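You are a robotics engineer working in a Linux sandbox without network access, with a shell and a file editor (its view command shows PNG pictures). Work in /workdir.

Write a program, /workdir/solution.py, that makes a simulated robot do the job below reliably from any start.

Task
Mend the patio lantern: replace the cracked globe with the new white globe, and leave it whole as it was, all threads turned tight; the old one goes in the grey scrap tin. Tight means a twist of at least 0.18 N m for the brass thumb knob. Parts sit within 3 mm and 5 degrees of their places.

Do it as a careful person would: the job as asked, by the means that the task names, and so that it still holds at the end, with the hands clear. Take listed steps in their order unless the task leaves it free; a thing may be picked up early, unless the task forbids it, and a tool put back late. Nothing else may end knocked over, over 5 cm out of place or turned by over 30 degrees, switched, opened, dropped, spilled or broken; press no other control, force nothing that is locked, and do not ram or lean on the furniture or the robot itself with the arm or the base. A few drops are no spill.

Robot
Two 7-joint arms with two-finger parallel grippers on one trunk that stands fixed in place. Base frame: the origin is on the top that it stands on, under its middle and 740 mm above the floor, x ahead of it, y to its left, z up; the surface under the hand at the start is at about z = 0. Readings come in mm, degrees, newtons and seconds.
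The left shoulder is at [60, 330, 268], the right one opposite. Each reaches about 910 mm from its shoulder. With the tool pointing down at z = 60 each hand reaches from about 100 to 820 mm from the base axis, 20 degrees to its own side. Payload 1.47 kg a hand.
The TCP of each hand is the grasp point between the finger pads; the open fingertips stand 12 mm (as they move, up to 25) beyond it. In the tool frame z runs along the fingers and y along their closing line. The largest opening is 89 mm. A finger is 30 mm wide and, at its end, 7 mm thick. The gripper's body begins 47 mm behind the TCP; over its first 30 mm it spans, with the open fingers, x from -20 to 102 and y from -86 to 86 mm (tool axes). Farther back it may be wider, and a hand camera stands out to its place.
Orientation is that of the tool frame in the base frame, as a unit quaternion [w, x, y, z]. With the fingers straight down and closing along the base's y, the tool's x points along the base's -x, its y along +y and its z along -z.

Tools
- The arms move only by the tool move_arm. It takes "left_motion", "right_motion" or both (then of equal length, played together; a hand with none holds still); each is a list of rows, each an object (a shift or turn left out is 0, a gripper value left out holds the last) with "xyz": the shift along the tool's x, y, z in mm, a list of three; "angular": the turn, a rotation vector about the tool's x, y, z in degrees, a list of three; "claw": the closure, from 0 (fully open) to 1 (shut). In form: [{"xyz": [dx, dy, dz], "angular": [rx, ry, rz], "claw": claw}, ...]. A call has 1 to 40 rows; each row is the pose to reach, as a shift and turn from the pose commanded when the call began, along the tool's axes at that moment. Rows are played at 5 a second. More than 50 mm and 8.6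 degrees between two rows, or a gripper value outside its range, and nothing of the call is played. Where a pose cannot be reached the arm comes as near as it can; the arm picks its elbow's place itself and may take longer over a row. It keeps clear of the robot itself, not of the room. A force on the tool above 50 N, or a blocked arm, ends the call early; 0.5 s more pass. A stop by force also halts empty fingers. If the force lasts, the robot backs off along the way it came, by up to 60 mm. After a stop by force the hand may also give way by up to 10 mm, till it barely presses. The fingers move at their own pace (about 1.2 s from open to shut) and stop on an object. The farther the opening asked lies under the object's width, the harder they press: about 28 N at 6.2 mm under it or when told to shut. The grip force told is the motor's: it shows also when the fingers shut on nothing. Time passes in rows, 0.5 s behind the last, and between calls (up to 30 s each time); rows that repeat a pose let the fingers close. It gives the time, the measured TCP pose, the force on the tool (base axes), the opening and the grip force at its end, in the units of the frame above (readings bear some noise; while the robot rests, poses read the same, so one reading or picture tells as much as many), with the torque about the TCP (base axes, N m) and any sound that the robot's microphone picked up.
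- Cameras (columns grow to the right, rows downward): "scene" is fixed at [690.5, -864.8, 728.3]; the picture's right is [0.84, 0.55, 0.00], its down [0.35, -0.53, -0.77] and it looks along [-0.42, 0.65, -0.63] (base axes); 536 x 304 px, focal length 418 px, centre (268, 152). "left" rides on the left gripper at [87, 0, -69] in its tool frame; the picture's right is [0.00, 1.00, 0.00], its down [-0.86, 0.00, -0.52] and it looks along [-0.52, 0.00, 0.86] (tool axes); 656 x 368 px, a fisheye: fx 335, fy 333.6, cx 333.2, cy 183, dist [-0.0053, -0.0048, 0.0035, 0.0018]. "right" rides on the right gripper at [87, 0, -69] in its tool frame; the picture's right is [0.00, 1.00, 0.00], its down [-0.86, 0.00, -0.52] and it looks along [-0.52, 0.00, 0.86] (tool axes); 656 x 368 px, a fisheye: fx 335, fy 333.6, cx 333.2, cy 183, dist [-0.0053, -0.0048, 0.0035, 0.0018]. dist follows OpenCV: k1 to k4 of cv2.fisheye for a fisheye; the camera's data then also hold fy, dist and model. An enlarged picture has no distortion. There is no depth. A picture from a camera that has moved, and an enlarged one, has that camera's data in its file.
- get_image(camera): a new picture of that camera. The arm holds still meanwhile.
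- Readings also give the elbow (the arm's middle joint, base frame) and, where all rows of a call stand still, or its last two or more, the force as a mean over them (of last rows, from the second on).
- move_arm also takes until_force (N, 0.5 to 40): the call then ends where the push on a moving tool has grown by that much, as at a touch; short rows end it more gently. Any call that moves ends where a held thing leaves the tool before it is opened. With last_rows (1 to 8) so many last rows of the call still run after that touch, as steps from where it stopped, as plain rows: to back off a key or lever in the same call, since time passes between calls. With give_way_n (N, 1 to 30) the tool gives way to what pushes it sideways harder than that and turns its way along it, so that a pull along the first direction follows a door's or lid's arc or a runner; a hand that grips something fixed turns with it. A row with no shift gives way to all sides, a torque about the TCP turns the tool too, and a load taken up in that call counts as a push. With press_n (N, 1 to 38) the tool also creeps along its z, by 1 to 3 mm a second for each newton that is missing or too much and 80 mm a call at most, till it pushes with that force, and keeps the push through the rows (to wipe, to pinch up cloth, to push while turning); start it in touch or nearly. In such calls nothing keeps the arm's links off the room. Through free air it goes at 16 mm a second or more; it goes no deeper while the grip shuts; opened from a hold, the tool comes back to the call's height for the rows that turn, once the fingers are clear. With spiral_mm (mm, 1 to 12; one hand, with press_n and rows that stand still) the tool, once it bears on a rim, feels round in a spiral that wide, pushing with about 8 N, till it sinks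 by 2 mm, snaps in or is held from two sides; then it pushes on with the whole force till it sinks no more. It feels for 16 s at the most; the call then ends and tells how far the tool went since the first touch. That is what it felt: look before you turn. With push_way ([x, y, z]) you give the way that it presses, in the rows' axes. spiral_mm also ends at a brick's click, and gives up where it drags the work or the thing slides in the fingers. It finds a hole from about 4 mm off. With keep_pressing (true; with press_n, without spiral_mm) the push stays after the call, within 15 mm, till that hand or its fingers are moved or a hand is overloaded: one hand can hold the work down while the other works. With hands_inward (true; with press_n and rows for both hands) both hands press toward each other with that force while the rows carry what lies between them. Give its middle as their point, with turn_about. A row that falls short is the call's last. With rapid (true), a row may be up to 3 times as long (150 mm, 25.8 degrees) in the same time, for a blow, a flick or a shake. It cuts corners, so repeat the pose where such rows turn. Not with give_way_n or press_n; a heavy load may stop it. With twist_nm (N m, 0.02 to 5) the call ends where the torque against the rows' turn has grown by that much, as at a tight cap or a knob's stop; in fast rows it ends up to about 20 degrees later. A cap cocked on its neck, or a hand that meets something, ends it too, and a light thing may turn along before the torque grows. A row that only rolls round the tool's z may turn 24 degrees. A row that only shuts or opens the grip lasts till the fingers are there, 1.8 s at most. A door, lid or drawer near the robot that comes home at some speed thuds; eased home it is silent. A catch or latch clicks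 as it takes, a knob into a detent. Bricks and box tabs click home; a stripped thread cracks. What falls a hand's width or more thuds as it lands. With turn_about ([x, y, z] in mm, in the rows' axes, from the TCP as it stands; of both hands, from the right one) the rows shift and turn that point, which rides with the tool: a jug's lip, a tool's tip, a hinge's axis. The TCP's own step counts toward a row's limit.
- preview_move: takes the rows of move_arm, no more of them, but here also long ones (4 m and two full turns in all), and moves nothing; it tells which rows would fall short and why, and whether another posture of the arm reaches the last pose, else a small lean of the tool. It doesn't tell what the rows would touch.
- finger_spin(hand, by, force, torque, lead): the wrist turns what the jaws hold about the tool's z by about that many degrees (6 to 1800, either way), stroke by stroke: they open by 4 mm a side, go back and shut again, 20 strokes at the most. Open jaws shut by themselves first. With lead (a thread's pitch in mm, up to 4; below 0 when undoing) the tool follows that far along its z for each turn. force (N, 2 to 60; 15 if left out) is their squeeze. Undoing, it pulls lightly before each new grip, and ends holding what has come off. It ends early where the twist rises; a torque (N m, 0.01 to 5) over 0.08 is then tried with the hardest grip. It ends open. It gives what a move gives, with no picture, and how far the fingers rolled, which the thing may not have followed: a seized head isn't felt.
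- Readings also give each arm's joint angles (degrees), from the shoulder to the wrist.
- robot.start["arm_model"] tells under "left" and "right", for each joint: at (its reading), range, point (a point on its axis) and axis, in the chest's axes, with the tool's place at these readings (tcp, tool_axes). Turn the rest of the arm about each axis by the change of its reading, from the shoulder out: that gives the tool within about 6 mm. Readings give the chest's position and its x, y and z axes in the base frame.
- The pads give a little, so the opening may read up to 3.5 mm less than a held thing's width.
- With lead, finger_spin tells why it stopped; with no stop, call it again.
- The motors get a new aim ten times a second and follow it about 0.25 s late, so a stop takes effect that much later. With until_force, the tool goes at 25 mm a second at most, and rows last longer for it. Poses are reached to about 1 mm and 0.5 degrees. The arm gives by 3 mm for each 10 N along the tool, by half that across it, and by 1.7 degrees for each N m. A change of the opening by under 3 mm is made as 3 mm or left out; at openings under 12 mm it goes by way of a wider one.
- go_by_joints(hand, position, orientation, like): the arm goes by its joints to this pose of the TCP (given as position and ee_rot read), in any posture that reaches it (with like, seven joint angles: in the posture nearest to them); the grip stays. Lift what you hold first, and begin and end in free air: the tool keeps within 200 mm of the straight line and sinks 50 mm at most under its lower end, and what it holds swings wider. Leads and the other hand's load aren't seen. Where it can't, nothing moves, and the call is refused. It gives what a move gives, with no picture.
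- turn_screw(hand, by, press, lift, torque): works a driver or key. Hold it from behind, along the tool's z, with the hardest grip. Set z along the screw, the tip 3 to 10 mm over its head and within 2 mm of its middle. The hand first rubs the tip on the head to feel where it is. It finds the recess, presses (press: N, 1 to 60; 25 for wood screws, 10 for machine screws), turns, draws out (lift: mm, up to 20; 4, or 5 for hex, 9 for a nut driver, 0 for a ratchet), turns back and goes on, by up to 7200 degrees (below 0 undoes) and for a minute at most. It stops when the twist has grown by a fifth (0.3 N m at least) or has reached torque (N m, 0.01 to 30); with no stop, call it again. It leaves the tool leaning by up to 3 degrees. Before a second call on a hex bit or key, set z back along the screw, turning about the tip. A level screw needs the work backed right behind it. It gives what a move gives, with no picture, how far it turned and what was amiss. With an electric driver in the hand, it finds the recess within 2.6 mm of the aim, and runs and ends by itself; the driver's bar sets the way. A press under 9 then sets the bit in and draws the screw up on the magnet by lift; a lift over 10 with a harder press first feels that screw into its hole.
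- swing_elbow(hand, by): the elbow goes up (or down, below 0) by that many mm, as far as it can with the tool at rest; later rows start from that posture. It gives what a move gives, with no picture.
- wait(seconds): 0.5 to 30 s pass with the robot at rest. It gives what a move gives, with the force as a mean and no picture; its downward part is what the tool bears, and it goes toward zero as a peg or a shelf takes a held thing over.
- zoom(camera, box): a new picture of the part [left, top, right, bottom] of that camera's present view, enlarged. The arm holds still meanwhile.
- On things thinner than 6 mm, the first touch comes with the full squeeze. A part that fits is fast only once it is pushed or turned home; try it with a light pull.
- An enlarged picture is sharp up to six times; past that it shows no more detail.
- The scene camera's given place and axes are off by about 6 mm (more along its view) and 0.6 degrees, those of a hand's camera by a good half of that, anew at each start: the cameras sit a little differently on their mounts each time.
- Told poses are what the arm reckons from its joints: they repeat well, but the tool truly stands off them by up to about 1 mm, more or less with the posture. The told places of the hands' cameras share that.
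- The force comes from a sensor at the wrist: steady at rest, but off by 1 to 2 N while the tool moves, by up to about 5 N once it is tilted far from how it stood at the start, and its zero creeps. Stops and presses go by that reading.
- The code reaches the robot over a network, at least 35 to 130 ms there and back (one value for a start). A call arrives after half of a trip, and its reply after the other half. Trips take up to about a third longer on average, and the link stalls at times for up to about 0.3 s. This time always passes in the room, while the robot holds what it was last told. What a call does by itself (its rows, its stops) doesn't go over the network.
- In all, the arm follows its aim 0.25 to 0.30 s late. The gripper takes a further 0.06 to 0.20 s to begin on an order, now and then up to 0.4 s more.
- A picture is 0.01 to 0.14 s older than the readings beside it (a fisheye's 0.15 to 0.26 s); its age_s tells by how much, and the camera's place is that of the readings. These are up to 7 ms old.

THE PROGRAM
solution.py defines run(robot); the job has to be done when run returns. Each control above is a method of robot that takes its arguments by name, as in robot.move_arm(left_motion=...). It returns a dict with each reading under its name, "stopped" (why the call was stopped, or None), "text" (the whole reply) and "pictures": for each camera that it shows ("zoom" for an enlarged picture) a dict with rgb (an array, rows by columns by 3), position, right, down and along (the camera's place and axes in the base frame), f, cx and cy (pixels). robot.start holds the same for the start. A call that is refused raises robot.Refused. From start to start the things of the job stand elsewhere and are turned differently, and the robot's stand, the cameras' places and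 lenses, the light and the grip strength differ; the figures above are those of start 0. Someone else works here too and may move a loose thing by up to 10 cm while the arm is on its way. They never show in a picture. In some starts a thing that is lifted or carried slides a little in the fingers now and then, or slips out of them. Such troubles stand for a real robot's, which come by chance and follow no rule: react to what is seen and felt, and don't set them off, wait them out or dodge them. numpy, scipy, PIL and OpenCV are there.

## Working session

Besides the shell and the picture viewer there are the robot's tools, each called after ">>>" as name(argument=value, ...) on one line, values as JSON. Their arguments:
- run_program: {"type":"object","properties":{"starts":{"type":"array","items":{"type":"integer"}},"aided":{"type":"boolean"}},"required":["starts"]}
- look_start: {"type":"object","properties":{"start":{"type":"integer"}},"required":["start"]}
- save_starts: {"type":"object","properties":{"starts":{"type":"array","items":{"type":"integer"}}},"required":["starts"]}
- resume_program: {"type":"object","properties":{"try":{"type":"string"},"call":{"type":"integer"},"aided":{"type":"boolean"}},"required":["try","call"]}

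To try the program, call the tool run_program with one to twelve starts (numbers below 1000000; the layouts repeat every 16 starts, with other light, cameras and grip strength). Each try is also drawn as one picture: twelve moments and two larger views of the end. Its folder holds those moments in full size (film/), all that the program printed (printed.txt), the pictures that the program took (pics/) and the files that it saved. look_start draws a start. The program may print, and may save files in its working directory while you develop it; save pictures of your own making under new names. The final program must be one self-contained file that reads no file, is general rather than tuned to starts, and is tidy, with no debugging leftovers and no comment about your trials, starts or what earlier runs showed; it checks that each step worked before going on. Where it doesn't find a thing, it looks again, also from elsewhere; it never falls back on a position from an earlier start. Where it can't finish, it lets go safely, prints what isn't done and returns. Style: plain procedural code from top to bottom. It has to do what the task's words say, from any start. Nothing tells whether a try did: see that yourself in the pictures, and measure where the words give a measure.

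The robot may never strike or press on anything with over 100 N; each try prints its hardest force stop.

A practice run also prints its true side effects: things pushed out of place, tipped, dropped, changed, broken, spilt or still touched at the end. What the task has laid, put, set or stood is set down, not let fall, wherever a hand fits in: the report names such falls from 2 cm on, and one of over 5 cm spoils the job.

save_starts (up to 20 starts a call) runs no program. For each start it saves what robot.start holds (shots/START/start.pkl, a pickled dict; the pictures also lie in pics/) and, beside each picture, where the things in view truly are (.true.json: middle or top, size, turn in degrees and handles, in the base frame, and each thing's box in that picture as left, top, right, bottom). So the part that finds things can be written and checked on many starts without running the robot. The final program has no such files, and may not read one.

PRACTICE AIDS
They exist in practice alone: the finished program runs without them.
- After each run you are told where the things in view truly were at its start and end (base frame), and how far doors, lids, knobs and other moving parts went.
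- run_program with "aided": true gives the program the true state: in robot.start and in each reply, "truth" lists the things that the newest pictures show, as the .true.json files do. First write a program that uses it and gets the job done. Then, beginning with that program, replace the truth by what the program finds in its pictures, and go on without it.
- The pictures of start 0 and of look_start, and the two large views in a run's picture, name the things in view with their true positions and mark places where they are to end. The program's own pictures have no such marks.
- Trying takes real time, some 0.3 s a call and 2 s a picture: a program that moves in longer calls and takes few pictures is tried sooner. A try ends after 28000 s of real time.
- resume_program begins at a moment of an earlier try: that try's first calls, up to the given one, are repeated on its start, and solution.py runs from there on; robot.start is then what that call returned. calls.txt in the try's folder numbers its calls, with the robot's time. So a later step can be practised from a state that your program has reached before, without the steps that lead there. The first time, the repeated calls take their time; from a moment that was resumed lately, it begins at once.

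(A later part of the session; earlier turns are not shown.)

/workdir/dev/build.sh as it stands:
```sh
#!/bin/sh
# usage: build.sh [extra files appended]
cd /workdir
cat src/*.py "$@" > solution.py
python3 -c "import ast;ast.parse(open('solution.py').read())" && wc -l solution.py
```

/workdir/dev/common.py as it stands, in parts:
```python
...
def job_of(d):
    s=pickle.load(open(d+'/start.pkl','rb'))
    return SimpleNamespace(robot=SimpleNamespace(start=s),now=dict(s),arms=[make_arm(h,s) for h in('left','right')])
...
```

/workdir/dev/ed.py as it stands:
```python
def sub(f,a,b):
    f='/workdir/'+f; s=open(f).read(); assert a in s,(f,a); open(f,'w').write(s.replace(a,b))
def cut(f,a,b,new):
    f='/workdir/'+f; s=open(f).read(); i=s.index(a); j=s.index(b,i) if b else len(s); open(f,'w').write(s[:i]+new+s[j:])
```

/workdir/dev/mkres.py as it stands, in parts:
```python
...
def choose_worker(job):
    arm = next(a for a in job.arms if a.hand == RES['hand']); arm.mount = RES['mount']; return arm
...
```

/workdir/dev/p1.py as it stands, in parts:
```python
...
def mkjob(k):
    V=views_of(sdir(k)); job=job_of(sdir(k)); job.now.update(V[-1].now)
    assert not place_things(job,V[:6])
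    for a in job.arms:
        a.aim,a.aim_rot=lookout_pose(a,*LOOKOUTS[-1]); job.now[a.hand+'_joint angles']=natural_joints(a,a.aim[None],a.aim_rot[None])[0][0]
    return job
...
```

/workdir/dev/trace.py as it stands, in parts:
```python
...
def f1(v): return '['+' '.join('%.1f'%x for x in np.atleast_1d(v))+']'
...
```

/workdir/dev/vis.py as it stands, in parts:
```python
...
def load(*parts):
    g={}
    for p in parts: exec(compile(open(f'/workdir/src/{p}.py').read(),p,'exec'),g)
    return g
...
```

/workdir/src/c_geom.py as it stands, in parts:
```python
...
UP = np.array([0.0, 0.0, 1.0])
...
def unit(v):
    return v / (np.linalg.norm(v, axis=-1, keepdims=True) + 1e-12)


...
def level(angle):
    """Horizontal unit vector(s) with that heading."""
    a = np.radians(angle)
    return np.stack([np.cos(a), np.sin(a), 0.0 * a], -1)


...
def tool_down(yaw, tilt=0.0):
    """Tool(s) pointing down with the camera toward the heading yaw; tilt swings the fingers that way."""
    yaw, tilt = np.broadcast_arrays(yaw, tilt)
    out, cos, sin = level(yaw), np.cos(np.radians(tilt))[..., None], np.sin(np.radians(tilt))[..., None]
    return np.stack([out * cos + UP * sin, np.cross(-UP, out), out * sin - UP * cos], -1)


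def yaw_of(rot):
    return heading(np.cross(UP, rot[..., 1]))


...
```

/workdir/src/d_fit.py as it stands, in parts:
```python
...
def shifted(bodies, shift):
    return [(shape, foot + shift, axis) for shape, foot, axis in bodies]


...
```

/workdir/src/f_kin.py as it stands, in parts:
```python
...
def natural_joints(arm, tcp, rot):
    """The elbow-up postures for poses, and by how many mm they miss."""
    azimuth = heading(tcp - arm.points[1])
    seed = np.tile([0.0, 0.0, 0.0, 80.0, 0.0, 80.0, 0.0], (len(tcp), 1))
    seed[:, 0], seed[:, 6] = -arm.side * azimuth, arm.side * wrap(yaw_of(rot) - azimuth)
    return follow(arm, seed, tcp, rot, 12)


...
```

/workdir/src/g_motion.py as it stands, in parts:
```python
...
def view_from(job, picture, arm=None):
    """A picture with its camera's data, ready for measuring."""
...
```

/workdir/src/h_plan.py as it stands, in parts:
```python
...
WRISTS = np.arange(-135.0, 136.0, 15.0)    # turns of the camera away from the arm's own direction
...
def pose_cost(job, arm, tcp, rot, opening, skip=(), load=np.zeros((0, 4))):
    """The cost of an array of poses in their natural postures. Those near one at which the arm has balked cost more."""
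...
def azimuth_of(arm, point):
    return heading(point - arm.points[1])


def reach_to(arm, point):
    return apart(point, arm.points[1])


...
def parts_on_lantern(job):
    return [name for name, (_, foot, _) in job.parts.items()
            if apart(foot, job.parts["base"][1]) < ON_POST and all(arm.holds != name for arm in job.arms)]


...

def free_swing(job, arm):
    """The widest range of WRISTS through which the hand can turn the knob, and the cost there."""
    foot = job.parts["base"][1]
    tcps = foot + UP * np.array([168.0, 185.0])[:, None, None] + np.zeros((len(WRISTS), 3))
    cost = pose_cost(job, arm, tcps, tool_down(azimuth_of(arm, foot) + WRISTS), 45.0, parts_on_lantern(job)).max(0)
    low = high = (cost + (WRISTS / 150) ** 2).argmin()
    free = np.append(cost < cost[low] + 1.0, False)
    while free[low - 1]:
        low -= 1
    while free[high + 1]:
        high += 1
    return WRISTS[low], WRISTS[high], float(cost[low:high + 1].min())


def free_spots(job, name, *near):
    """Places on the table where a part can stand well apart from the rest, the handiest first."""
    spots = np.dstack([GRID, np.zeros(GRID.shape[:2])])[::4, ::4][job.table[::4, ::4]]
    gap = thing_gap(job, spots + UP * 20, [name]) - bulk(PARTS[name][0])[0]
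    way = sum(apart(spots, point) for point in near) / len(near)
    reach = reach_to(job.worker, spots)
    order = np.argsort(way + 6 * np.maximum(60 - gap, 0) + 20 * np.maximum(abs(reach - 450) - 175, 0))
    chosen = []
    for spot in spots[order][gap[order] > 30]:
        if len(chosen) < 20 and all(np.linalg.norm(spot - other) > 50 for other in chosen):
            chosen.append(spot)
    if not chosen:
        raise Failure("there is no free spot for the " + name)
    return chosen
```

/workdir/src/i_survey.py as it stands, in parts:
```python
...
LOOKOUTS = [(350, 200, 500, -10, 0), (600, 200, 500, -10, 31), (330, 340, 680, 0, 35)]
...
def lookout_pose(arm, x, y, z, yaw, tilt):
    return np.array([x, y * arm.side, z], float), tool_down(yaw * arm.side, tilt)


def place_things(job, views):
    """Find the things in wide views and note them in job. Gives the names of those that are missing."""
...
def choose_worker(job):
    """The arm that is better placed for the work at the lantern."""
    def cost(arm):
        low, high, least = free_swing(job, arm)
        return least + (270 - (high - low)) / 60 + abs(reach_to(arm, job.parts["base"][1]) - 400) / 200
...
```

```bash
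cd /workdir; cat > dev/o8.py <<'EOF'
exec(open('/workdir/dev/common.py').read())
import json
d='/workdir/runs/068_start7208/'
P=sorted([f for f in os.listdir(d+'pics') if f.endswith('png') and not f.startswith('000')],key=lambda f:int(f.split('_')[0]))
CAM=np.array([87.,0,-69]); AX=unit(np.array([[0,1,0],[-.86,0,-.52],[-.52,0,.86]])).T
def vw(f,hand):
    p=json.load(open(d+'pics/'+f[:-3]+'json')); p['rgb']=cv2.imread(d+'pics/'+f)[:,:,::-1]; v=view_from(None,p)
    v.rot=Rotation.from_matrix(v.axes@AX.T).as_matrix(); v.tcp=v.at-v.rot@CAM; v.hand=hand; v.opening=89.; return v
job=job_of('/workdir/shots/7208'); print(place_things(job,[vw(f,f[4:-4]) for f in P[:6]]))
for a in job.arms:
    a.aim,a.aim_rot=lookout_pose(a,*LOOKOUTS[-1]); job.now[a.hand+'_joint angles']=natural_joints(a,a.aim[None],a.aim_rot[None])[0][0]
print(job.parts['base'],job.tin,job.leaflet,[a.points[1] for a in job.arms],choose_worker(job).hand)
def show(arm,foot):
    tcps = foot + UP * np.array([168.0, 185.0])[:, None, None] + np.zeros((len(WRISTS), 3))
    return pose_cost(job, arm, tcps, tool_down(azimuth_of(arm, foot) + WRISTS), 45.0, parts_on_lantern(job)).max(0)
for foot in (job.parts['base'][1],np.array([164.,-194,0]),np.array([166.,-177,0])):
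    names=parts_on_lantern(job); job.parts.update(zip(names,shifted([job.parts[n] for n in names],foot-job.parts['base'][1])))
    for a in job.arms: print(a.hand,foot,free_swing(job,a),show(a,foot))
for f in P[6:13]:
    v=vw(f,'left'); print(f,v.tcp,yaw_of(v.rot).round())
EOF
python3 dev/o8.py
```

```text
[]
('base', array([ 165.9, -192.1,    0. ]), array([0., 0., 1.])) ('tin', array([376.4, 149.9,   0. ]), array([0., 1., 0.])) (array([656., -40.,   0.]), 276.0) [array([ 60.1, 330. , 268.1]), array([  60.1, -330. ,  268.1])] right
left [ 165.9 -192.1    0. ] (np.float64(90.0), np.float64(135.0), 0.0016955606991497008) [ 5.   3.3  6.4 19.9 36.7 39.9 25.5  9.2  2.8  4.5  5.8  6.   5.   3.3  1.6  0.3  0.   0.   0.1]
right [ 165.9 -192.1    0. ] (np.float64(-135.0), np.float64(135.0), 3.2413775198494865) [3.2 3.2 3.2 3.2 3.2 3.2 3.2 3.2 3.2 3.2 3.2 3.2 3.2 3.2 3.2 3.2 3.2 3.2 3.2]
left [ 164. -194.    0.] (np.float64(90.0), np.float64(135.0), 0.0826905473006018) [ 6.3  4.4  7.5 21.7 39.6 43.2 27.8 10.7  3.7  5.7  7.1  7.3  6.3  4.4  2.3  0.7  0.1  0.1  0.4]
right [ 164. -194.    0.] (np.float64(-135.0), np.float64(135.0), 4.268009471356903) [4.3 4.3 4.3 4.3 4.3 4.3 4.3 4.3 4.3 4.3 4.3 4.3 4.3 4.3 4.3 4.3 4.3 4.3 4.3]
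left [ 166. -177.    0.] (np.float64(75.0), np.float64(135.0), 3.0867260089741078e-27) [ 1.9  1.1  1.3  9.4 23.1 30.2 22.3  8.7  1.1  1.1  1.9  2.3  1.9  1.1  0.3  0.   0.   0.   0. ]
right [ 166. -177.    0.] (np.float64(-135.0), np.float64(135.0), 0.09467945072337496) [0.1 0.1 0.1 0.1 0.1 0.1 0.1 0.1 0.1 0.1 0.1 0.1 0.1 0.1 0.1 0.1 0.1 0.1 0.1]
023_zoom.png [ 164.8 -192.3  194.3] -93.0
026_zoom.png [ 165.4 -192.3  193.9] -31.0
030_zoom.png [ 164.9 -192.   193.8] 32.0
034_zoom.png [ 162.5 -192.8  186. ] -94.0
059_zoom.png [ 162.4 -193.4  185.6] -94.0
077_zoom.png [ 161.8 -193.2  186.3] -94.0
093_zoom.png [ 162.1 -193.2  186.1] -93.0
```

```bash
cd /workdir; python3 - <<'EOF'
exec(open('/workdir/dev/ed.py').read())
cut('src/h_plan.py','def free_swing(job, arm):','def free_spots(','''def free_swing(job, arm):
    """The best range of WRISTS for turning the knob, wide yet clear of things, and its cost."""
    foot = job.parts["base"][1]
    tcps = foot + UP * np.array([168.0, 185.0])[:, None, None] + np.zeros((len(WRISTS), 3))
    cost = pose_cost(job, arm, tcps, tool_down(azimuth_of(arm, foot) + WRISTS), 45.0, parts_on_lantern(job)).max(0)
    cost = np.maximum(cost, cost.min() + 1)
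    swings = [(WRISTS[low], WRISTS[high], cost[low:high + 1].max() - (WRISTS[high] - WRISTS[low]) / 60)
              for high in range(len(WRISTS)) for low in range(high - 2)]
    return min(swings, key=lambda swing: swing[2])


''')
cut('src/i_survey.py','    def cost(arm):\n',None,'''    foot = job.parts["base"][1]
    return min(job.arms, key=lambda arm: free_swing(job, arm)[2] + abs(reach_to(arm, foot) - 400) / 200)
''')
EOF
tail -6 src/i_survey.py; cat > dev/o9.py <<'EOF'
__name__='x'; exec(open('/workdir/dev/p1.py').read())
def old_swing(job, arm):
    foot = job.parts["base"][1]
    tcps = foot + UP * np.array([168.0, 185.0])[:, None, None] + np.zeros((len(WRISTS), 3))
    cost = pose_cost(job, arm, tcps, tool_down(azimuth_of(arm, foot) + WRISTS), 45.0, parts_on_lantern(job)).max(0)
    low = high = (cost + (WRISTS / 150) ** 2).argmin()
    free = np.append(cost < cost[low] + 1.0, False)
    while free[low - 1]: low -= 1
    while free[high + 1]: high += 1
    return WRISTS[low], WRISTS[high], float(cost[low:high + 1].min()),cost
from collections import Counter
for k in range(16):
    job=mkjob(k); L=job.parts['base'][1]; names=parts_on_lantern(job); C=Counter()
    for s in [np.zeros(3)]+[r*level(a) for r in (4,12) for a in range(0,360,60)]:
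        job.parts.update(zip(names,shifted([job.parts[n] for n in names],L+s-job.parts['base'][1])))
        def oc(a): lo,hi,c,_=old_swing(job,a); return c+(270-hi+lo)/60+abs(reach_to(a,L+s)-400)/200
        o=min(job.arms,key=oc); n=choose_worker(job); so=old_swing(job,o); sn=free_swing(job,n); cn=old_swing(job,n)[3]
        C['same %s %d..%d'%(o.hand[0],*so[:2]) if o is n and so[:2]==sn[:2] else 'OLD %s %d..%d NEW %s %d..%d max %.1f'%(o.hand[0],*so[:2],n.hand[0],*sn[:2],cn[(WRISTS>=sn[0])&(WRISTS<=sn[1])].max())]+=1
    print(k,dict(C))
EOF
python3 dev/o9.py
```

```text
def choose_worker(job):
    """The arm that is better placed for the work at the lantern."""
    foot = job.parts["base"][1]
    return min(job.arms, key=lambda arm: free_swing(job, arm)[2] + abs(reach_to(arm, foot) - 400) / 200)
0 {'same r -135..135': 13}
1 {'same r -135..135': 13}
2 {'same l -135..135': 13}
3 {'same r -135..135': 11, 'same l -135..135': 2}
4 {'same r -135..135': 13}
5 {'same r -135..135': 13}
6 {'same l -135..135': 13}
7 {'same l -135..135': 13}
8 {'same r -135..135': 13}
9 {'same r -135..135': 13}
10 {'same r -135..135': 13}
11 {'same r -135..135': 13}
12 {'same r -135..135': 13}
13 {'same r -135..135': 13}
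14 {'same l -135..135': 13}
15 {'same r -135..135': 13}
```

```bash
cd /workdir; cat > dev/x_swing.py <<'EOF'

_fs = free_swing
def free_swing(job, arm):
    r = _fs(job, arm); print('SWING', arm.hand, f1(r), f1(job.parts['base'][1])); return r
EOF
sh dev/build.sh dev/trace.py dev/x_swing.py dev/wrap.py
```

```text
2046 solution.py
```

>>> run_program(starts=[7208,2168], aided=true)

```text
start 7208: the program ran to its end; ended at 784 s after 526 calls; force stops 0; side effects: none; picture: runs/070_start7208/film.png
truly, at the start (base frame, mm): lantern base middle [164.0, -194.0, 74.0], turned -131.0 degrees; new white globe middle [345.0, -194.0, 35.0], turned 4.0 degrees; wire guard middle [164.0, -194.0, 82.0], turned -131.0 degrees; lantern hood middle [164.0, -194.0, 131.0], turned -131.0 degrees; brass thumb knob middle [164.0, -194.0, 151.0], turned -131.0 degrees; cracked globe middle [164.0, -194.0, 79.0], turned -131.0 degrees; lantern scrap top [370.0, 150.0, 4.0], turned -90.0 degrees; lantern leaflet middle [649.0, -43.0, 133.0], turned -85.0 degrees; grey scrap tin middle [370.0, 150.0, 15.0], turned -90.0 degrees
truly, at the end (base frame, mm): lantern base middle [163.0, -192.0, 74.0], turned -131.0 degrees; new white globe middle [163.0, -192.0, 79.0], turned 31.0 degrees; wire guard middle [164.0, -193.0, 82.0], turned -176.0 degrees; lantern hood middle [163.0, -193.0, 131.0], turned -103.0 degrees; brass thumb knob middle [163.0, -192.0, 151.0], turned -33.0 degrees; cracked globe middle [374.0, 150.0, 39.0], turned -67.0 degrees; lantern scrap top [370.0, 150.0, 4.0], turned -90.0 degrees

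start 2168: the program ran to its end; ended at 683 s after 415 calls; force stops 0; side effects: none; picture: runs/070_start2168/film.png
truly, at the start (base frame, mm): lantern base middle [164.0, -194.0, 74.0], turned -131.0 degrees; new white globe middle [345.0, -194.0, 35.0], turned 4.0 degrees; wire guard middle [164.0, -194.0, 82.0], turned -131.0 degrees; lantern hood middle [164.0, -194.0, 131.0], turned -131.0 degrees; brass thumb knob middle [164.0, -194.0, 151.0], turned -131.0 degrees; cracked globe middle [164.0, -194.0, 79.0], turned -131.0 degrees; lantern scrap top [370.0, 150.0, 4.0], turned -90.0 degrees; lantern leaflet middle [649.0, -43.0, 133.0], turned -85.0 degrees; grey scrap tin middle [370.0, 150.0, 15.0], turned -90.0 degrees
truly, at the end (base frame, mm): lantern base middle [159.0, -195.0, 74.0], turned -134.0 degrees; new white globe middle [159.0, -195.0, 79.0], turned -49.0 degrees; wire guard middle [160.0, -195.0, 82.0], turned 105.0 degrees; lantern hood middle [158.0, -195.0, 131.0], turned -104.0 degrees; brass thumb knob middle [159.0, -195.0, 151.0], turned -37.0 degrees; cracked globe middle [372.0, 147.0, 39.0], turned -7.0 degrees; lantern scrap top [370.0, 150.0, 4.0], turned -90.0 degrees
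```

```bash
cd /workdir; sh dev/build.sh; for d in runs/069_*; do echo == $d; grep -i "SWING\|trying\|stopped\|done\|CRASH\|calibrate\|tighten\|!!" $d/log.txt | cut -c1-150; done
```

```text
1935 solution.py
== runs/069_*grep: runs/069_*/log.txt: No such file or directory
```

```bash
cd /workdir; for d in runs/070_*; do echo == $d; grep -i "SWING\|trying\|stopped\|done\|CRASH\|calibrate\|tighten\|!!" $d/log.txt | cut -c1-150; done; cp -r src bak/src_0610; cp solution.py bak/solution_071.py; awk 'length>120' solution.py | wc -l; tail -3 solution.py
```

```text
== runs/070_start2168
#15 t23 survey  DONE
SWING left [-15.0 135.0 -1.5] [167.0 -187.9 0.0]
SWING right [-135.0 135.0 -3.2] [167.0 -187.9 0.0]
SWING right [-135.0 135.0 -3.2] [167.0 -187.9 0.0]
#28 t40 calibrate right [0.8 4.0 -0.9] [0.2 0.2 -0.1] base err[0.1 0.1 0.0] tilt 0.0/0
SWING right [-135.0 135.0 -1.9] [164.1 -193.9 0.0]
#129 t192 unscrew  DONE
#139 t207 lay_aside knob DONE
#155 t232 lay_aside hood DONE
#173 t268 lay_aside guard DONE
#189 t302 discard_globe  DONE
#217 t341 put_on new globe DONE
#240 t390 put_on guard DONE
trying again: the hood is not where it was
#260 t432 find_again hood DONE
#262 t451 find_again guard DONE
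#279 t476 put_on hood DONE
#279 t476 put_on hood DONE
SWING right [-135.0 135.0 -2.0] [164.9 -194.0 0.0]
SWING right [-135.0 135.0 -1.9] [163.5 -193.7 0.0]
#386 t647 tighten True 0.23 knob[159.0 -194.0 151.0] y-28.0 base[159.0 -194.0] y-133.0
#408 t672 screw_on  DONE
done: the lantern is whole with its new globe, and the cracked one is in the tin
== runs/070_start7208
#15 t23 survey  DONE
SWING left [-15.0 135.0 -1.5] [166.1 -191.9 0.0]
SWING right [-135.0 135.0 -0.4] [166.1 -191.9 0.0]
SWING left [-15.0 135.0 -1.5] [166.1 -191.9 0.0]
#24 t40 calibrate left [-1.3 0.6 -5.2] [0.1 -0.1 -0.2] base err[-1.0 0.3 0.0] tilt 0.0/0
SWING left [-15.0 135.0 -1.2] [163.0 -193.7 0.0]
#207 t293 unscrew  DONE
#215 t305 lay_aside knob DONE
#230 t328 lay_aside hood DONE
#245 t356 lay_aside guard DONE
#261 t389 discard_globe  DONE
#281 t419 put_on new globe DONE
#298 t452 put_on guard DONE
#314 t480 put_on hood DONE
#314 t480 put_on hood DONE
SWING left [-15.0 135.0 -1.2] [162.1 -192.4 0.0]
SWING left [-15.0 135.0 -1.2] [162.4 -192.7 0.0]
#497 t742 tighten True 0.23 knob[163.0 -192.0 151.0] y-17.0 base[163.0 -192.0] y-131.0
#519 t769 screw_on  DONE
done: the lantern is whole with its new globe, and the cracked one is in the tin
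0
        print("stopped: %s. Not done: %s" % (trouble, "; ".join(step[0] for step in steps)))
    if job.active:
        withdraw(job, job.active)
```

>>> run_program(starts=[8412,8413,8414,8415,8416,8417,8418,8419,8420,8421,8422,8424])

```text
start 8412: the program ran to its end; ended at 625 s after 376 calls; force stops 0; side effects: none; picture: runs/071_start8412/film.png
truly, at the start (base frame, mm): lantern base middle [283.0, -207.0, 74.0], turned -145.0 degrees; new white globe middle [39.0, 97.0, 35.0], turned -170.0 degrees; wire guard middle [283.0, -207.0, 82.0], turned -145.0 degrees; lantern hood middle [283.0, -207.0, 131.0], turned -145.0 degrees; brass thumb knob middle [283.0, -207.0, 151.0], turned -145.0 degrees; cracked globe middle [283.0, -207.0, 79.0], turned -145.0 degrees; lantern scrap top [370.0, 350.0, 4.0], turned -90.0 degrees; lantern leaflet middle [585.0, 64.0, 133.0], turned -94.0 degrees
truly, at the end (base frame, mm): lantern base middle [272.0, -208.0, 74.0], turned -139.0 degrees; new white globe middle [272.0, -208.0, 79.0], turned -99.0 degrees; wire guard middle [272.0, -208.0, 82.0], turned -139.0 degrees; lantern hood middle [272.0, -208.0, 131.0], turned -121.0 degrees; brass thumb knob middle [272.0, -208.0, 151.0], turned -76.0 degrees; cracked globe middle [369.0, 349.0, 39.0], turned -14.0 degrees; lantern scrap top [370.0, 350.0, 4.0], turned -90.0 degrees
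done: the lantern is whole with its new globe, and the cracked one is in the tin

start 8413: the program ran to its end; ended at 682 s after 413 calls; force stops 0; side effects: none; picture: runs/071_start8413/film.png
truly, at the start (base frame, mm): lantern base middle [166.0, -141.0, 74.0], turned 141.0 degrees; new white globe middle [34.0, -210.0, 35.0], turned 62.0 degrees; wire guard middle [166.0, -141.0, 82.0], turned 141.0 degrees; lantern hood middle [166.0, -141.0, 131.0], turned 141.0 degrees; brass thumb knob middle [166.0, -141.0, 151.0], turned 141.0 degrees; cracked globe middle [166.0, -141.0, 79.0], turned 141.0 degrees; lantern scrap top [370.0, 150.0, 4.0], turned -90.0 degrees
truly, at the end (base frame, mm): lantern base middle [164.0, -133.0, 74.0], turned 147.0 degrees; new white globe middle [163.0, -133.0, 79.0], turned -140.0 degrees; wire guard middle [164.0, -133.0, 82.0], turned 132.0 degrees; lantern hood middle [163.0, -133.0, 131.0], turned 162.0 degrees; brass thumb knob middle [164.0, -133.0, 151.0], turned -169.0 degrees; cracked globe middle [370.0, 150.0, 39.0], turned -173.0 degrees; lantern scrap top [370.0, 150.0, 4.0], turned -90.0 degrees
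trying again: the new globe is not where it was
done: the lantern is whole with its new globe, and the cracked one is in the tin

start 8414: the program ran to its end; ended at 660 s after 406 calls; force stops 0; side effects: none; picture: runs/071_start8414/film.png
truly, at the start (base frame, mm): lantern base middle [536.0, 217.0, 74.0], turned 82.0 degrees; new white globe middle [402.0, -103.0, 35.0], turned -41.0 degrees; wire guard middle [536.0, 217.0, 82.0], turned 82.0 degrees; lantern hood middle [536.0, 217.0, 131.0], turned 82.0 degrees; brass thumb knob middle [536.0, 217.0, 151.0], turned 82.0 degrees; cracked globe middle [536.0, 217.0, 79.0], turned 82.0 degrees; lantern scrap top [800.0, -20.0, 4.0], turned 180.0 degrees
truly, at the end (base frame, mm): lantern base middle [536.0, 220.0, 74.0], turned 96.0 degrees; new white globe middle [536.0, 221.0, 79.0], turned 9.0 degrees; wire guard middle [537.0, 221.0, 82.0], turned 101.0 degrees; lantern hood middle [537.0, 221.0, 131.0], turned 102.0 degrees; brass thumb knob middle [536.0, 220.0, 151.0], turned -108.0 degrees; cracked globe middle [801.0, -17.0, 39.0], turned 110.0 degrees; lantern scrap top [800.0, -20.0, 4.0], turned 180.0 degrees
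trying again: the knob slipped out
trying again: the guard slipped out
done: the lantern is whole with its new globe, and the cracked one is in the tin

start 8415: the program ran to its end; ended at 582 s after 378 calls; force stops 0; side effects: none; picture: runs/071_start8415/film.png
truly, at the start (base frame, mm): lantern base middle [737.0, -170.0, 74.0], turned -124.0 degrees; new white globe middle [615.0, -108.0, 35.0], turned 54.0 degrees; wire guard middle [737.0, -170.0, 82.0], turned -124.0 degrees; lantern hood middle [737.0, -170.0, 131.0], turned -124.0 degrees; brass thumb knob middle [737.0, -170.0, 151.0], turned -124.0 degrees; cracked globe middle [737.0, -170.0, 79.0], turned -124.0 degrees; lantern scrap top [300.0, 20.0, 4.0], turned 0.0 degrees; grey scrap tin middle [300.0, 20.0, 15.0], turned 0.0 degrees; lantern leaflet middle [530.0, 279.0, 133.0], turned -20.0 degrees
truly, at the end (base frame, mm): lantern base middle [734.0, -166.0, 74.0], turned -130.0 degrees; new white globe middle [734.0, -167.0, 79.0], turned 36.0 degrees; wire guard middle [734.0, -166.0, 82.0], turned -130.0 degrees; lantern hood middle [735.0, -166.0, 131.0], turned -112.0 degrees; brass thumb knob middle [734.0, -166.0, 151.0], turned 60.0 degrees; cracked globe middle [299.0, 21.0, 39.0], turned -78.0 degrees; lantern scrap top [300.0, 20.0, 4.0], turned 0.0 degrees
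done: the lantern is whole with its new globe, and the cracked one is in the tin

start 8416: the program ran to its end; ended at 563 s after 363 calls; force stops 0; side effects: none; picture: runs/071_start8416/film.png
truly, at the start (base frame, mm): lantern base middle [411.0, -463.0, 74.0], turned -177.0 degrees; new white globe middle [497.0, -229.0, 35.0], turned -18.0 degrees; wire guard middle [411.0, -463.0, 82.0], turned -177.0 degrees; lantern hood middle [411.0, -463.0, 131.0], turned -177.0 degrees; brass thumb knob middle [411.0, -463.0, 151.0], turned -177.0 degrees; cracked globe middle [411.0, -463.0, 79.0], turned -177.0 degrees; lantern scrap top [226.0, 14.0, 4.0], turned -45.0 degrees; lantern leaflet middle [583.0, -19.0, 133.0], turned -31.0 degrees; grey scrap tin middle [226.0, 14.0, 15.0], turned -45.0 degrees
truly, at the end (base frame, mm): lantern base middle [402.0, -459.0, 74.0], turned -173.0 degrees; new white globe middle [402.0, -459.0, 79.0], turned -49.0 degrees; wire guard middle [402.0, -460.0, 82.0], turned -174.0 degrees; lantern hood middle [403.0, -460.0, 131.0], turned -113.0 degrees; brass thumb knob middle [402.0, -459.0, 151.0], turned -116.0 degrees; cracked globe middle [227.0, 14.0, 39.0], turned -92.0 degrees; lantern scrap top [226.0, 14.0, 4.0], turned -45.0 degrees
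done: the lantern is whole with its new globe, and the cracked one is in the tin

start 8417: the program ran to its end; ended at 600 s after 388 calls; force stops 0; side effects: none; picture: runs/071_start8417/film.png
truly, at the start (base frame, mm): lantern base middle [686.0, -191.0, 74.0], turned -82.0 degrees; new white globe middle [798.0, 72.0, 35.0], turned 34.0 degrees; wire guard middle [686.0, -191.0, 82.0], turned -82.0 degrees; lantern hood middle [686.0, -191.0, 131.0], turned -82.0 degrees; brass thumb knob middle [686.0, -191.0, 151.0], turned -82.0 degrees; cracked globe middle [686.0, -191.0, 79.0], turned -82.0 degrees; lantern scrap top [300.0, 20.0, 4.0], turned 0.0 degrees; grey scrap tin middle [300.0, 20.0, 15.0], turned 0.0 degrees
truly, at the end (base frame, mm): lantern base middle [685.0, -190.0, 74.0], turned -84.0 degrees; new white globe middle [685.0, -191.0, 79.0], turned -14.0 degrees; wire guard middle [685.0, -190.0, 82.0], turned -84.0 degrees; lantern hood middle [686.0, -190.0, 131.0], turned -64.0 degrees; brass thumb knob middle [685.0, -190.0, 151.0], turned 64.0 degrees; cracked globe middle [300.0, 22.0, 39.0], turned -38.0 degrees; lantern scrap top [300.0, 20.0, 4.0], turned 0.0 degrees
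done: the lantern is whole with its new globe, and the cracked one is in the tin

start 8418: the program ran to its end; ended at 595 s after 375 calls; force stops 0; side effects: none; picture: runs/071_start8418/film.png
truly, at the start (base frame, mm): lantern base middle [473.0, 282.0, 74.0], turned 80.0 degrees; new white globe middle [546.0, 124.0, 35.0], turned -10.0 degrees; wire guard middle [473.0, 282.0, 82.0], turned 80.0 degrees; lantern hood middle [473.0, 282.0, 131.0], turned 80.0 degrees; brass thumb knob middle [473.0, 282.0, 151.0], turned 80.0 degrees; cracked globe middle [473.0, 282.0, 79.0], turned 80.0 degrees; lantern scrap top [800.0, -20.0, 4.0], turned 180.0 degrees
truly, at the end (base frame, mm): lantern base middle [465.0, 283.0, 74.0], turned 85.0 degrees; new white globe middle [465.0, 283.0, 79.0], turned 12.0 degrees; wire guard middle [464.0, 282.0, 82.0], turned 85.0 degrees; lantern hood middle [466.0, 283.0, 131.0], turned 103.0 degrees; brass thumb knob middle [465.0, 283.0, 151.0], turned -134.0 degrees; cracked globe middle [801.0, -19.0, 39.0], turned 106.0 degrees; lantern scrap top [800.0, -20.0, 4.0], turned 180.0 degrees
done: the lantern is whole with its new globe, and the cracked one is in the tin

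start 8419: the program ran to its end; ended at 779 s after 432 calls; force stops 0; side effects: none; picture: runs/071_start8419/film.png
truly, at the start (base frame, mm): lantern base middle [172.0, -136.0, 74.0], turned -130.0 degrees; new white globe middle [408.0, -148.0, 35.0], turned -77.0 degrees; wire guard middle [172.0, -136.0, 82.0], turned -130.0 degrees; lantern hood middle [172.0, -136.0, 131.0], turned -130.0 degrees; brass thumb knob middle [172.0, -136.0, 151.0], turned -130.0 degrees; cracked globe middle [172.0, -136.0, 79.0], turned -130.0 degrees; lantern scrap top [370.0, 250.0, 4.0], turned -90.0 degrees; lantern leaflet middle [591.0, -60.0, 133.0], turned -94.0 degrees; grey scrap tin middle [370.0, 250.0, 15.0], turned -90.0 degrees
truly, at the end (base frame, mm): lantern base middle [170.0, -127.0, 74.0], turned -132.0 degrees; new white globe middle [170.0, -127.0, 79.0], turned -101.0 degrees; wire guard middle [171.0, -128.0, 82.0], turned 122.0 degrees; lantern hood middle [170.0, -127.0, 131.0], turned -104.0 degrees; brass thumb knob middle [170.0, -127.0, 151.0], turned -80.0 degrees; cracked globe middle [371.0, 252.0, 39.0], turned -67.0 degrees; lantern scrap top [370.0, 250.0, 4.0], turned -90.0 degrees
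trying again: the guard slipped out
done: the lantern is whole with its new globe, and the cracked one is in the tin

start 8420: the program ran to its end; ended at 625 s after 378 calls; force stops 0; side effects: none; picture: runs/071_start8420/film.png
truly, at the start (base frame, mm): lantern base middle [555.0, -119.0, 74.0], turned -107.0 degrees; new white globe middle [662.0, -231.0, 35.0], turned 7.0 degrees; wire guard middle [555.0, -119.0, 82.0], turned -107.0 degrees; lantern hood middle [555.0, -119.0, 131.0], turned -107.0 degrees; brass thumb knob middle [555.0, -119.0, 151.0], turned -107.0 degrees; cracked globe middle [555.0, -119.0, 79.0], turned -107.0 degrees; lantern scrap top [200.0, 20.0, 4.0], turned 0.0 degrees; grey scrap tin middle [200.0, 20.0, 15.0], turned 0.0 degrees; lantern leaflet middle [360.0, 325.0, 133.0], turned 12.0 degrees
truly, at the end (base frame, mm): lantern base middle [551.0, -118.0, 74.0], turned -96.0 degrees; new white globe middle [551.0, -118.0, 79.0], turned 29.0 degrees; wire guard middle [552.0, -117.0, 82.0], turned -97.0 degrees; lantern hood middle [552.0, -118.0, 131.0], turned -61.0 degrees; brass thumb knob middle [551.0, -118.0, 151.0], turned -21.0 degrees; cracked globe middle [200.0, 24.0, 39.0], turned -58.0 degrees; lantern scrap top [200.0, 20.0, 4.0], turned 0.0 degrees
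done: the lantern is whole with its new globe, and the cracked one is in the tin

start 8421: the program ran to its end; ended at 579 s after 385 calls; force stops 0; side effects: none; picture: runs/071_start8421/film.png
truly, at the start (base frame, mm): lantern base middle [314.0, -326.0, 74.0], turned 177.0 degrees; new white globe middle [375.0, -169.0, 35.0], turned -166.0 degrees; wire guard middle [314.0, -326.0, 82.0], turned 177.0 degrees; lantern hood middle [314.0, -326.0, 131.0], turned 177.0 degrees; brass thumb knob middle [314.0, -326.0, 151.0], turned 177.0 degrees; cracked globe middle [314.0, -326.0, 79.0], turned 177.0 degrees; lantern scrap top [370.0, 250.0, 4.0], turned -90.0 degrees; lantern leaflet middle [589.0, -54.0, 133.0], turned -96.0 degrees; grey scrap tin middle [370.0, 250.0, 15.0], turned -90.0 degrees
truly, at the end (base frame, mm): lantern base middle [305.0, -322.0, 74.0], turned 173.0 degrees; new white globe middle [305.0, -322.0, 79.0], turned 163.0 degrees; wire guard middle [306.0, -322.0, 82.0], turned 173.0 degrees; lantern hood middle [305.0, -323.0, 131.0], turned -168.0 degrees; brass thumb knob middle [305.0, -322.0, 151.0], turned -50.0 degrees; cracked globe middle [369.0, 250.0, 39.0], turned -121.0 degrees; lantern scrap top [370.0, 250.0, 4.0], turned -90.0 degrees
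done: the lantern is whole with its new globe, and the cracked one is in the tin

start 8422: the program ran to its end; ended at 581 s after 368 calls; force stops 0; side effects: none; picture: runs/071_start8422/film.png
truly, at the start (base frame, mm): lantern base middle [386.0, 208.0, 74.0], turned 66.0 degrees; new white globe middle [432.0, 96.0, 35.0], turned -92.0 degrees; wire guard middle [386.0, 208.0, 82.0], turned 66.0 degrees; lantern hood middle [386.0, 208.0, 131.0], turned 66.0 degrees; brass thumb knob middle [386.0, 208.0, 151.0], turned 66.0 degrees; cracked globe middle [386.0, 208.0, 79.0], turned 66.0 degrees; lantern scrap top [800.0, -20.0, 4.0], turned 180.0 degrees; lantern leaflet middle [612.0, -293.0, 133.0], turned -173.0 degrees
truly, at the end (base frame, mm): lantern base middle [380.0, 209.0, 74.0], turned 70.0 degrees; new white globe middle [381.0, 209.0, 79.0], turned -168.0 degrees; wire guard middle [382.0, 209.0, 82.0], turned 68.0 degrees; lantern hood middle [381.0, 209.0, 131.0], turned 71.0 degrees; brass thumb knob middle [380.0, 209.0, 151.0], turned 139.0 degrees; cracked globe middle [800.0, -20.0, 39.0], turned 107.0 degrees; lantern scrap top [800.0, -20.0, 4.0], turned 180.0 degrees
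done: the lantern is whole with its new globe, and the cracked one is in the tin

start 8424: the program ran to its end; ended at 700 s after 397 calls; force stops 0; side effects: none; picture: runs/071_start8424/film.png
truly, at the start (base frame, mm): lantern base middle [164.0, -194.0, 74.0], turned -131.0 degrees; new white globe middle [345.0, -194.0, 35.0], turned 4.0 degrees; wire guard middle [164.0, -194.0, 82.0], turned -131.0 degrees; lantern hood middle [164.0, -194.0, 131.0], turned -131.0 degrees; brass thumb knob middle [164.0, -194.0, 151.0], turned -131.0 degrees; cracked globe middle [164.0, -194.0, 79.0], turned -131.0 degrees; lantern scrap top [370.0, 150.0, 4.0], turned -90.0 degrees; lantern leaflet middle [649.0, -43.0, 133.0], turned -85.0 degrees; grey scrap tin middle [370.0, 150.0, 15.0], turned -90.0 degrees
truly, at the end (base frame, mm): lantern base middle [156.0, -199.0, 74.0], turned -125.0 degrees; new white globe middle [156.0, -198.0, 79.0], turned -43.0 degrees; wire guard middle [157.0, -198.0, 82.0], turned -159.0 degrees; lantern hood middle [157.0, -199.0, 131.0], turned -104.0 degrees; brass thumb knob middle [156.0, -199.0, 151.0], turned -42.0 degrees; cracked globe middle [372.0, 150.0, 39.0], turned -3.0 degrees; lantern scrap top [370.0, 150.0, 4.0], turned -90.0 degrees
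trying again: the guard slipped out
done: the lantern is whole with its new globe, and the cracked one is in the tin
```

```bash
cd /workdir; cmp solution.py bak/solution_071.py && echo final-in-place; cat dev/x_measure.py; for d in runs/071_*; do echo $d $(tail -1 $d/calls.txt); done; grep -h "LOOSEN" runs/0[3-4]*/log.txt | tail -8 | cut -c1-200
```

```text
final-in-place

def run(robot):
    print(sorted(robot.start.keys()), list(robot.start.get('pictures', {})))
    if 'arm_model' not in robot.start: return
    start = dict(robot.start); start['pictures'] = {h: robot.get_image(camera=h)['pictures'][h] for h in ('left', 'right')}
    robot.start = start
    job = SimpleNamespace(robot=robot, now=dict(start), active=None, risen=0.0, arms=[make_arm(h, start) for h in ('left', 'right')])
    TEMPLATES['new globe'] = ([0], -1.0, TEMPLATES['new globe'][2])
    TEMPLATES['tin'] = (TEMPLATES['tin'][0], 0.05, TEMPLATES['tin'][2])
    views = []
    for arm in job.arms:
        for lookout in LOOKOUTS:
            move(job, arm, *lookout_pose(arm, *lookout), stay=1); views.append(look(job, arm))
    print(place_things(job, views))
    job.parts['new globe'] = job.parts['old globe']; job.parts['old globe'] = ('globe', job.tin[1] + UP * 4, UP)
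    arm = job.active = job.worker = choose_worker(job)
    calibrate(job)
    take_knob(job, arm, -60, deeper=-1.5); bear(job, arm, 12); out = []
    for k in range(12):
        roll(job, arm, -3, 1.5); out.append('%.2f' % -twist(job, arm))
    print('LOOSEN', ' '.join(out)); bear(job, arm, 0); release(job, arm)
runs/071_start8412 376 624.5 s move_arm
runs/071_start8413 413 681.5 s move_arm
runs/071_start8414 406 659.5 s go_by_joints
runs/071_start8415 378 581.9 s go_by_joints
runs/071_start8416 363 563.0 s move_arm
runs/071_start8417 388 600.1 s move_arm
runs/071_start8418 375 595.3 s move_arm
runs/071_start8419 432 778.6 s go_by_joints
runs/071_start8420 378 624.8 s go_by_joints
runs/071_start8421 385 578.8 s move_arm
runs/071_start8422 368 580.9 s go_by_joints
runs/071_start8424 397 699.5 s move_arm
LOOSEN 0.23 0.29 0.28 0.28 0.24 0.22 0.24 0.21 0.18 0.13 0.13 0.07
LOOSEN 0.14 0.17 0.26 0.26 0.31 0.26 0.27 0.32 0.26 0.28 0.21 0.22
LOOSEN 0.21 0.20 0.19 0.16 0.13 0.12 0.19 0.24 0.31 0.24 0.24 0.29
LOOSEN 0.13 0.23 0.14 0.30 0.23 0.26 0.15 0.16 0.16 0.15 0.13 0.15
LOOSEN 0.13 0.20 0.22 0.18 0.17 0.17 0.13 0.10 0.16 0.24 0.35 0.34
LOOSEN 0.16 0.22 0.21 0.20 0.15 0.16 0.09 0.11 0.14 0.22 0.24 0.22
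LOOSEN 0.13 0.21 0.20 0.28 0.15 0.25 0.21 0.11 0.17 0.16 0.10 0.11
LOOSEN 0.32 0.24 0.27 0.30 0.29 0.23 0.21 0.21 0.19 0.21 0.14 0.12
```

```bash
cd /workdir && cmp solution.py bak/solution_071.py && echo same && ls runs | tail -20 && cat dev/build.sh && cat dev/x_measure.py && cat dev/wrap.py
```

```text
same
068_start7206
068_start7207
068_start7208
068_start7209
068_start7210
068_start7211
070_start2168
070_start7208
071_start8412
071_start8413
071_start8414
071_start8415
071_start8416
071_start8417
071_start8418
071_start8419
071_start8420
071_start8421
071_start8422
071_start8424
#!/bin/sh
# usage: build.sh [extra files appended]
cd /workdir
cat src/*.py "$@" > solution.py
python3 -c "import ast;ast.parse(open('solution.py').read())" && wc -l solution.py

def run(robot):
    print(sorted(robot.start.keys()), list(robot.start.get('pictures', {})))
    if 'arm_model' not in robot.start: return
    start = dict(robot.start); start['pictures'] = {h: robot.get_image(camera=h)['pictures'][h] for h in ('left', 'right')}
    robot.start = start
    job = SimpleNamespace(robot=robot, now=dict(start), active=None, risen=0.0, arms=[make_arm(h, start) for h in ('left', 'right')])
    TEMPLATES['new globe'] = ([0], -1.0, TEMPLATES['new globe'][2])
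    TEMPLATES['tin'] = (TEMPLATES['tin'][0], 0.05, TEMPLATES['tin'][2])
    views = []
    for arm in job.arms:
        for lookout in LOOKOUTS:
            move(job, arm, *lookout_pose(arm, *lookout), stay=1); views.append(look(job, arm))
    print(place_things(job, views))
    job.parts['new globe'] = job.parts['old globe']; job.parts['old globe'] = ('globe', job.tin[1] + UP * 4, UP)
    arm = job.active = job.worker = choose_worker(job)
    calibrate(job)
    take_knob(job, arm, -60, deeper=-1.5); bear(job, arm, 12); out = []
    for k in range(12):
        roll(job, arm, -3, 1.5); out.append('%.2f' % -twist(job, arm))
    print('LOOSEN', ' '.join(out)); bear(job, arm, 0); release(job, arm)

# ---- dev harness
import sys, pickle, traceback
np.set_printoptions(precision=1, suppress=True, linewidth=200)
TRUTH = {}
class Wrap:
    def __init__(s, robot):
        s.r = robot; s.Refused = robot.Refused; s.start = robot.start; s.n = 0; s.k = 0; s.last = {}; s.log = []; s.said = set(); s.see(robot.start)
    def see(s, r):
        t = r.get('truth')
        if t:
            for x in (t['things'] if isinstance(t, dict) else t): TRUTH[x['name']] = x
        s.last.update({a: b for a, b in r.items() if a not in ('pictures', 'truth')})
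    def __getattr__(s, n):
        f = getattr(s.r, n)
        def g(**k):
            r = f(**k); s.k += 1
            s.see(r)
            if n != 'preview_move':
                s.log.append(dict(call=n, args=k, r={a: b for a, b in r.items() if a != 'pictures'}))
                ex = [l[:170] for l in r['text'].split('\n') if not l.startswith(('left_', 'right_', 'chest', 't:', 'head', 'stops so far', 'picture')) and 'joints allow' not in l and 'as was asked' not in l and 'torque grew' not in l and n != 'swing_elbow' and not (l.startswith('hardest') and l in s.said)]; s.said |= set(ex)
                if ex and n not in ('zoom', 'get_image'): print('   !!', s.k, r.get('t'), ex)
            for cam, p in (r.get('pictures') or {}).items():
                h = k.get('camera'); z = dict(p); z['truth'] = dict(TRUTH); z['hand'] = h; z['call'] = s.k
                z['rgb'] = cv2.imencode('.png', p['rgb'])[1]
                z['now'] = {a: b for a, b in s.last.items() if a != 'text'}
                pickle.dump(z, open('v%03d_%s.pkl' % (s.n, cam), 'wb')); s.n += 1
            return r
        return g
_run = run
def run(robot):
    sys.stdout = open('log.txt', 'w', buffering=1)
    w = Wrap(robot)
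    pickle.dump({a: b for a, b in robot.start.items()}, open('start.pkl', 'wb'))
    try: _run(w)
    except Exception as e: print('CRASH', repr(e), [(f.name, f.lineno) for f in traceback.extract_tb(e.__traceback__) if f.name != 'g'][-4:])
    finally: pickle.dump(w.log, open('calls.pkl', 'wb')); sys.stdout.flush()
```

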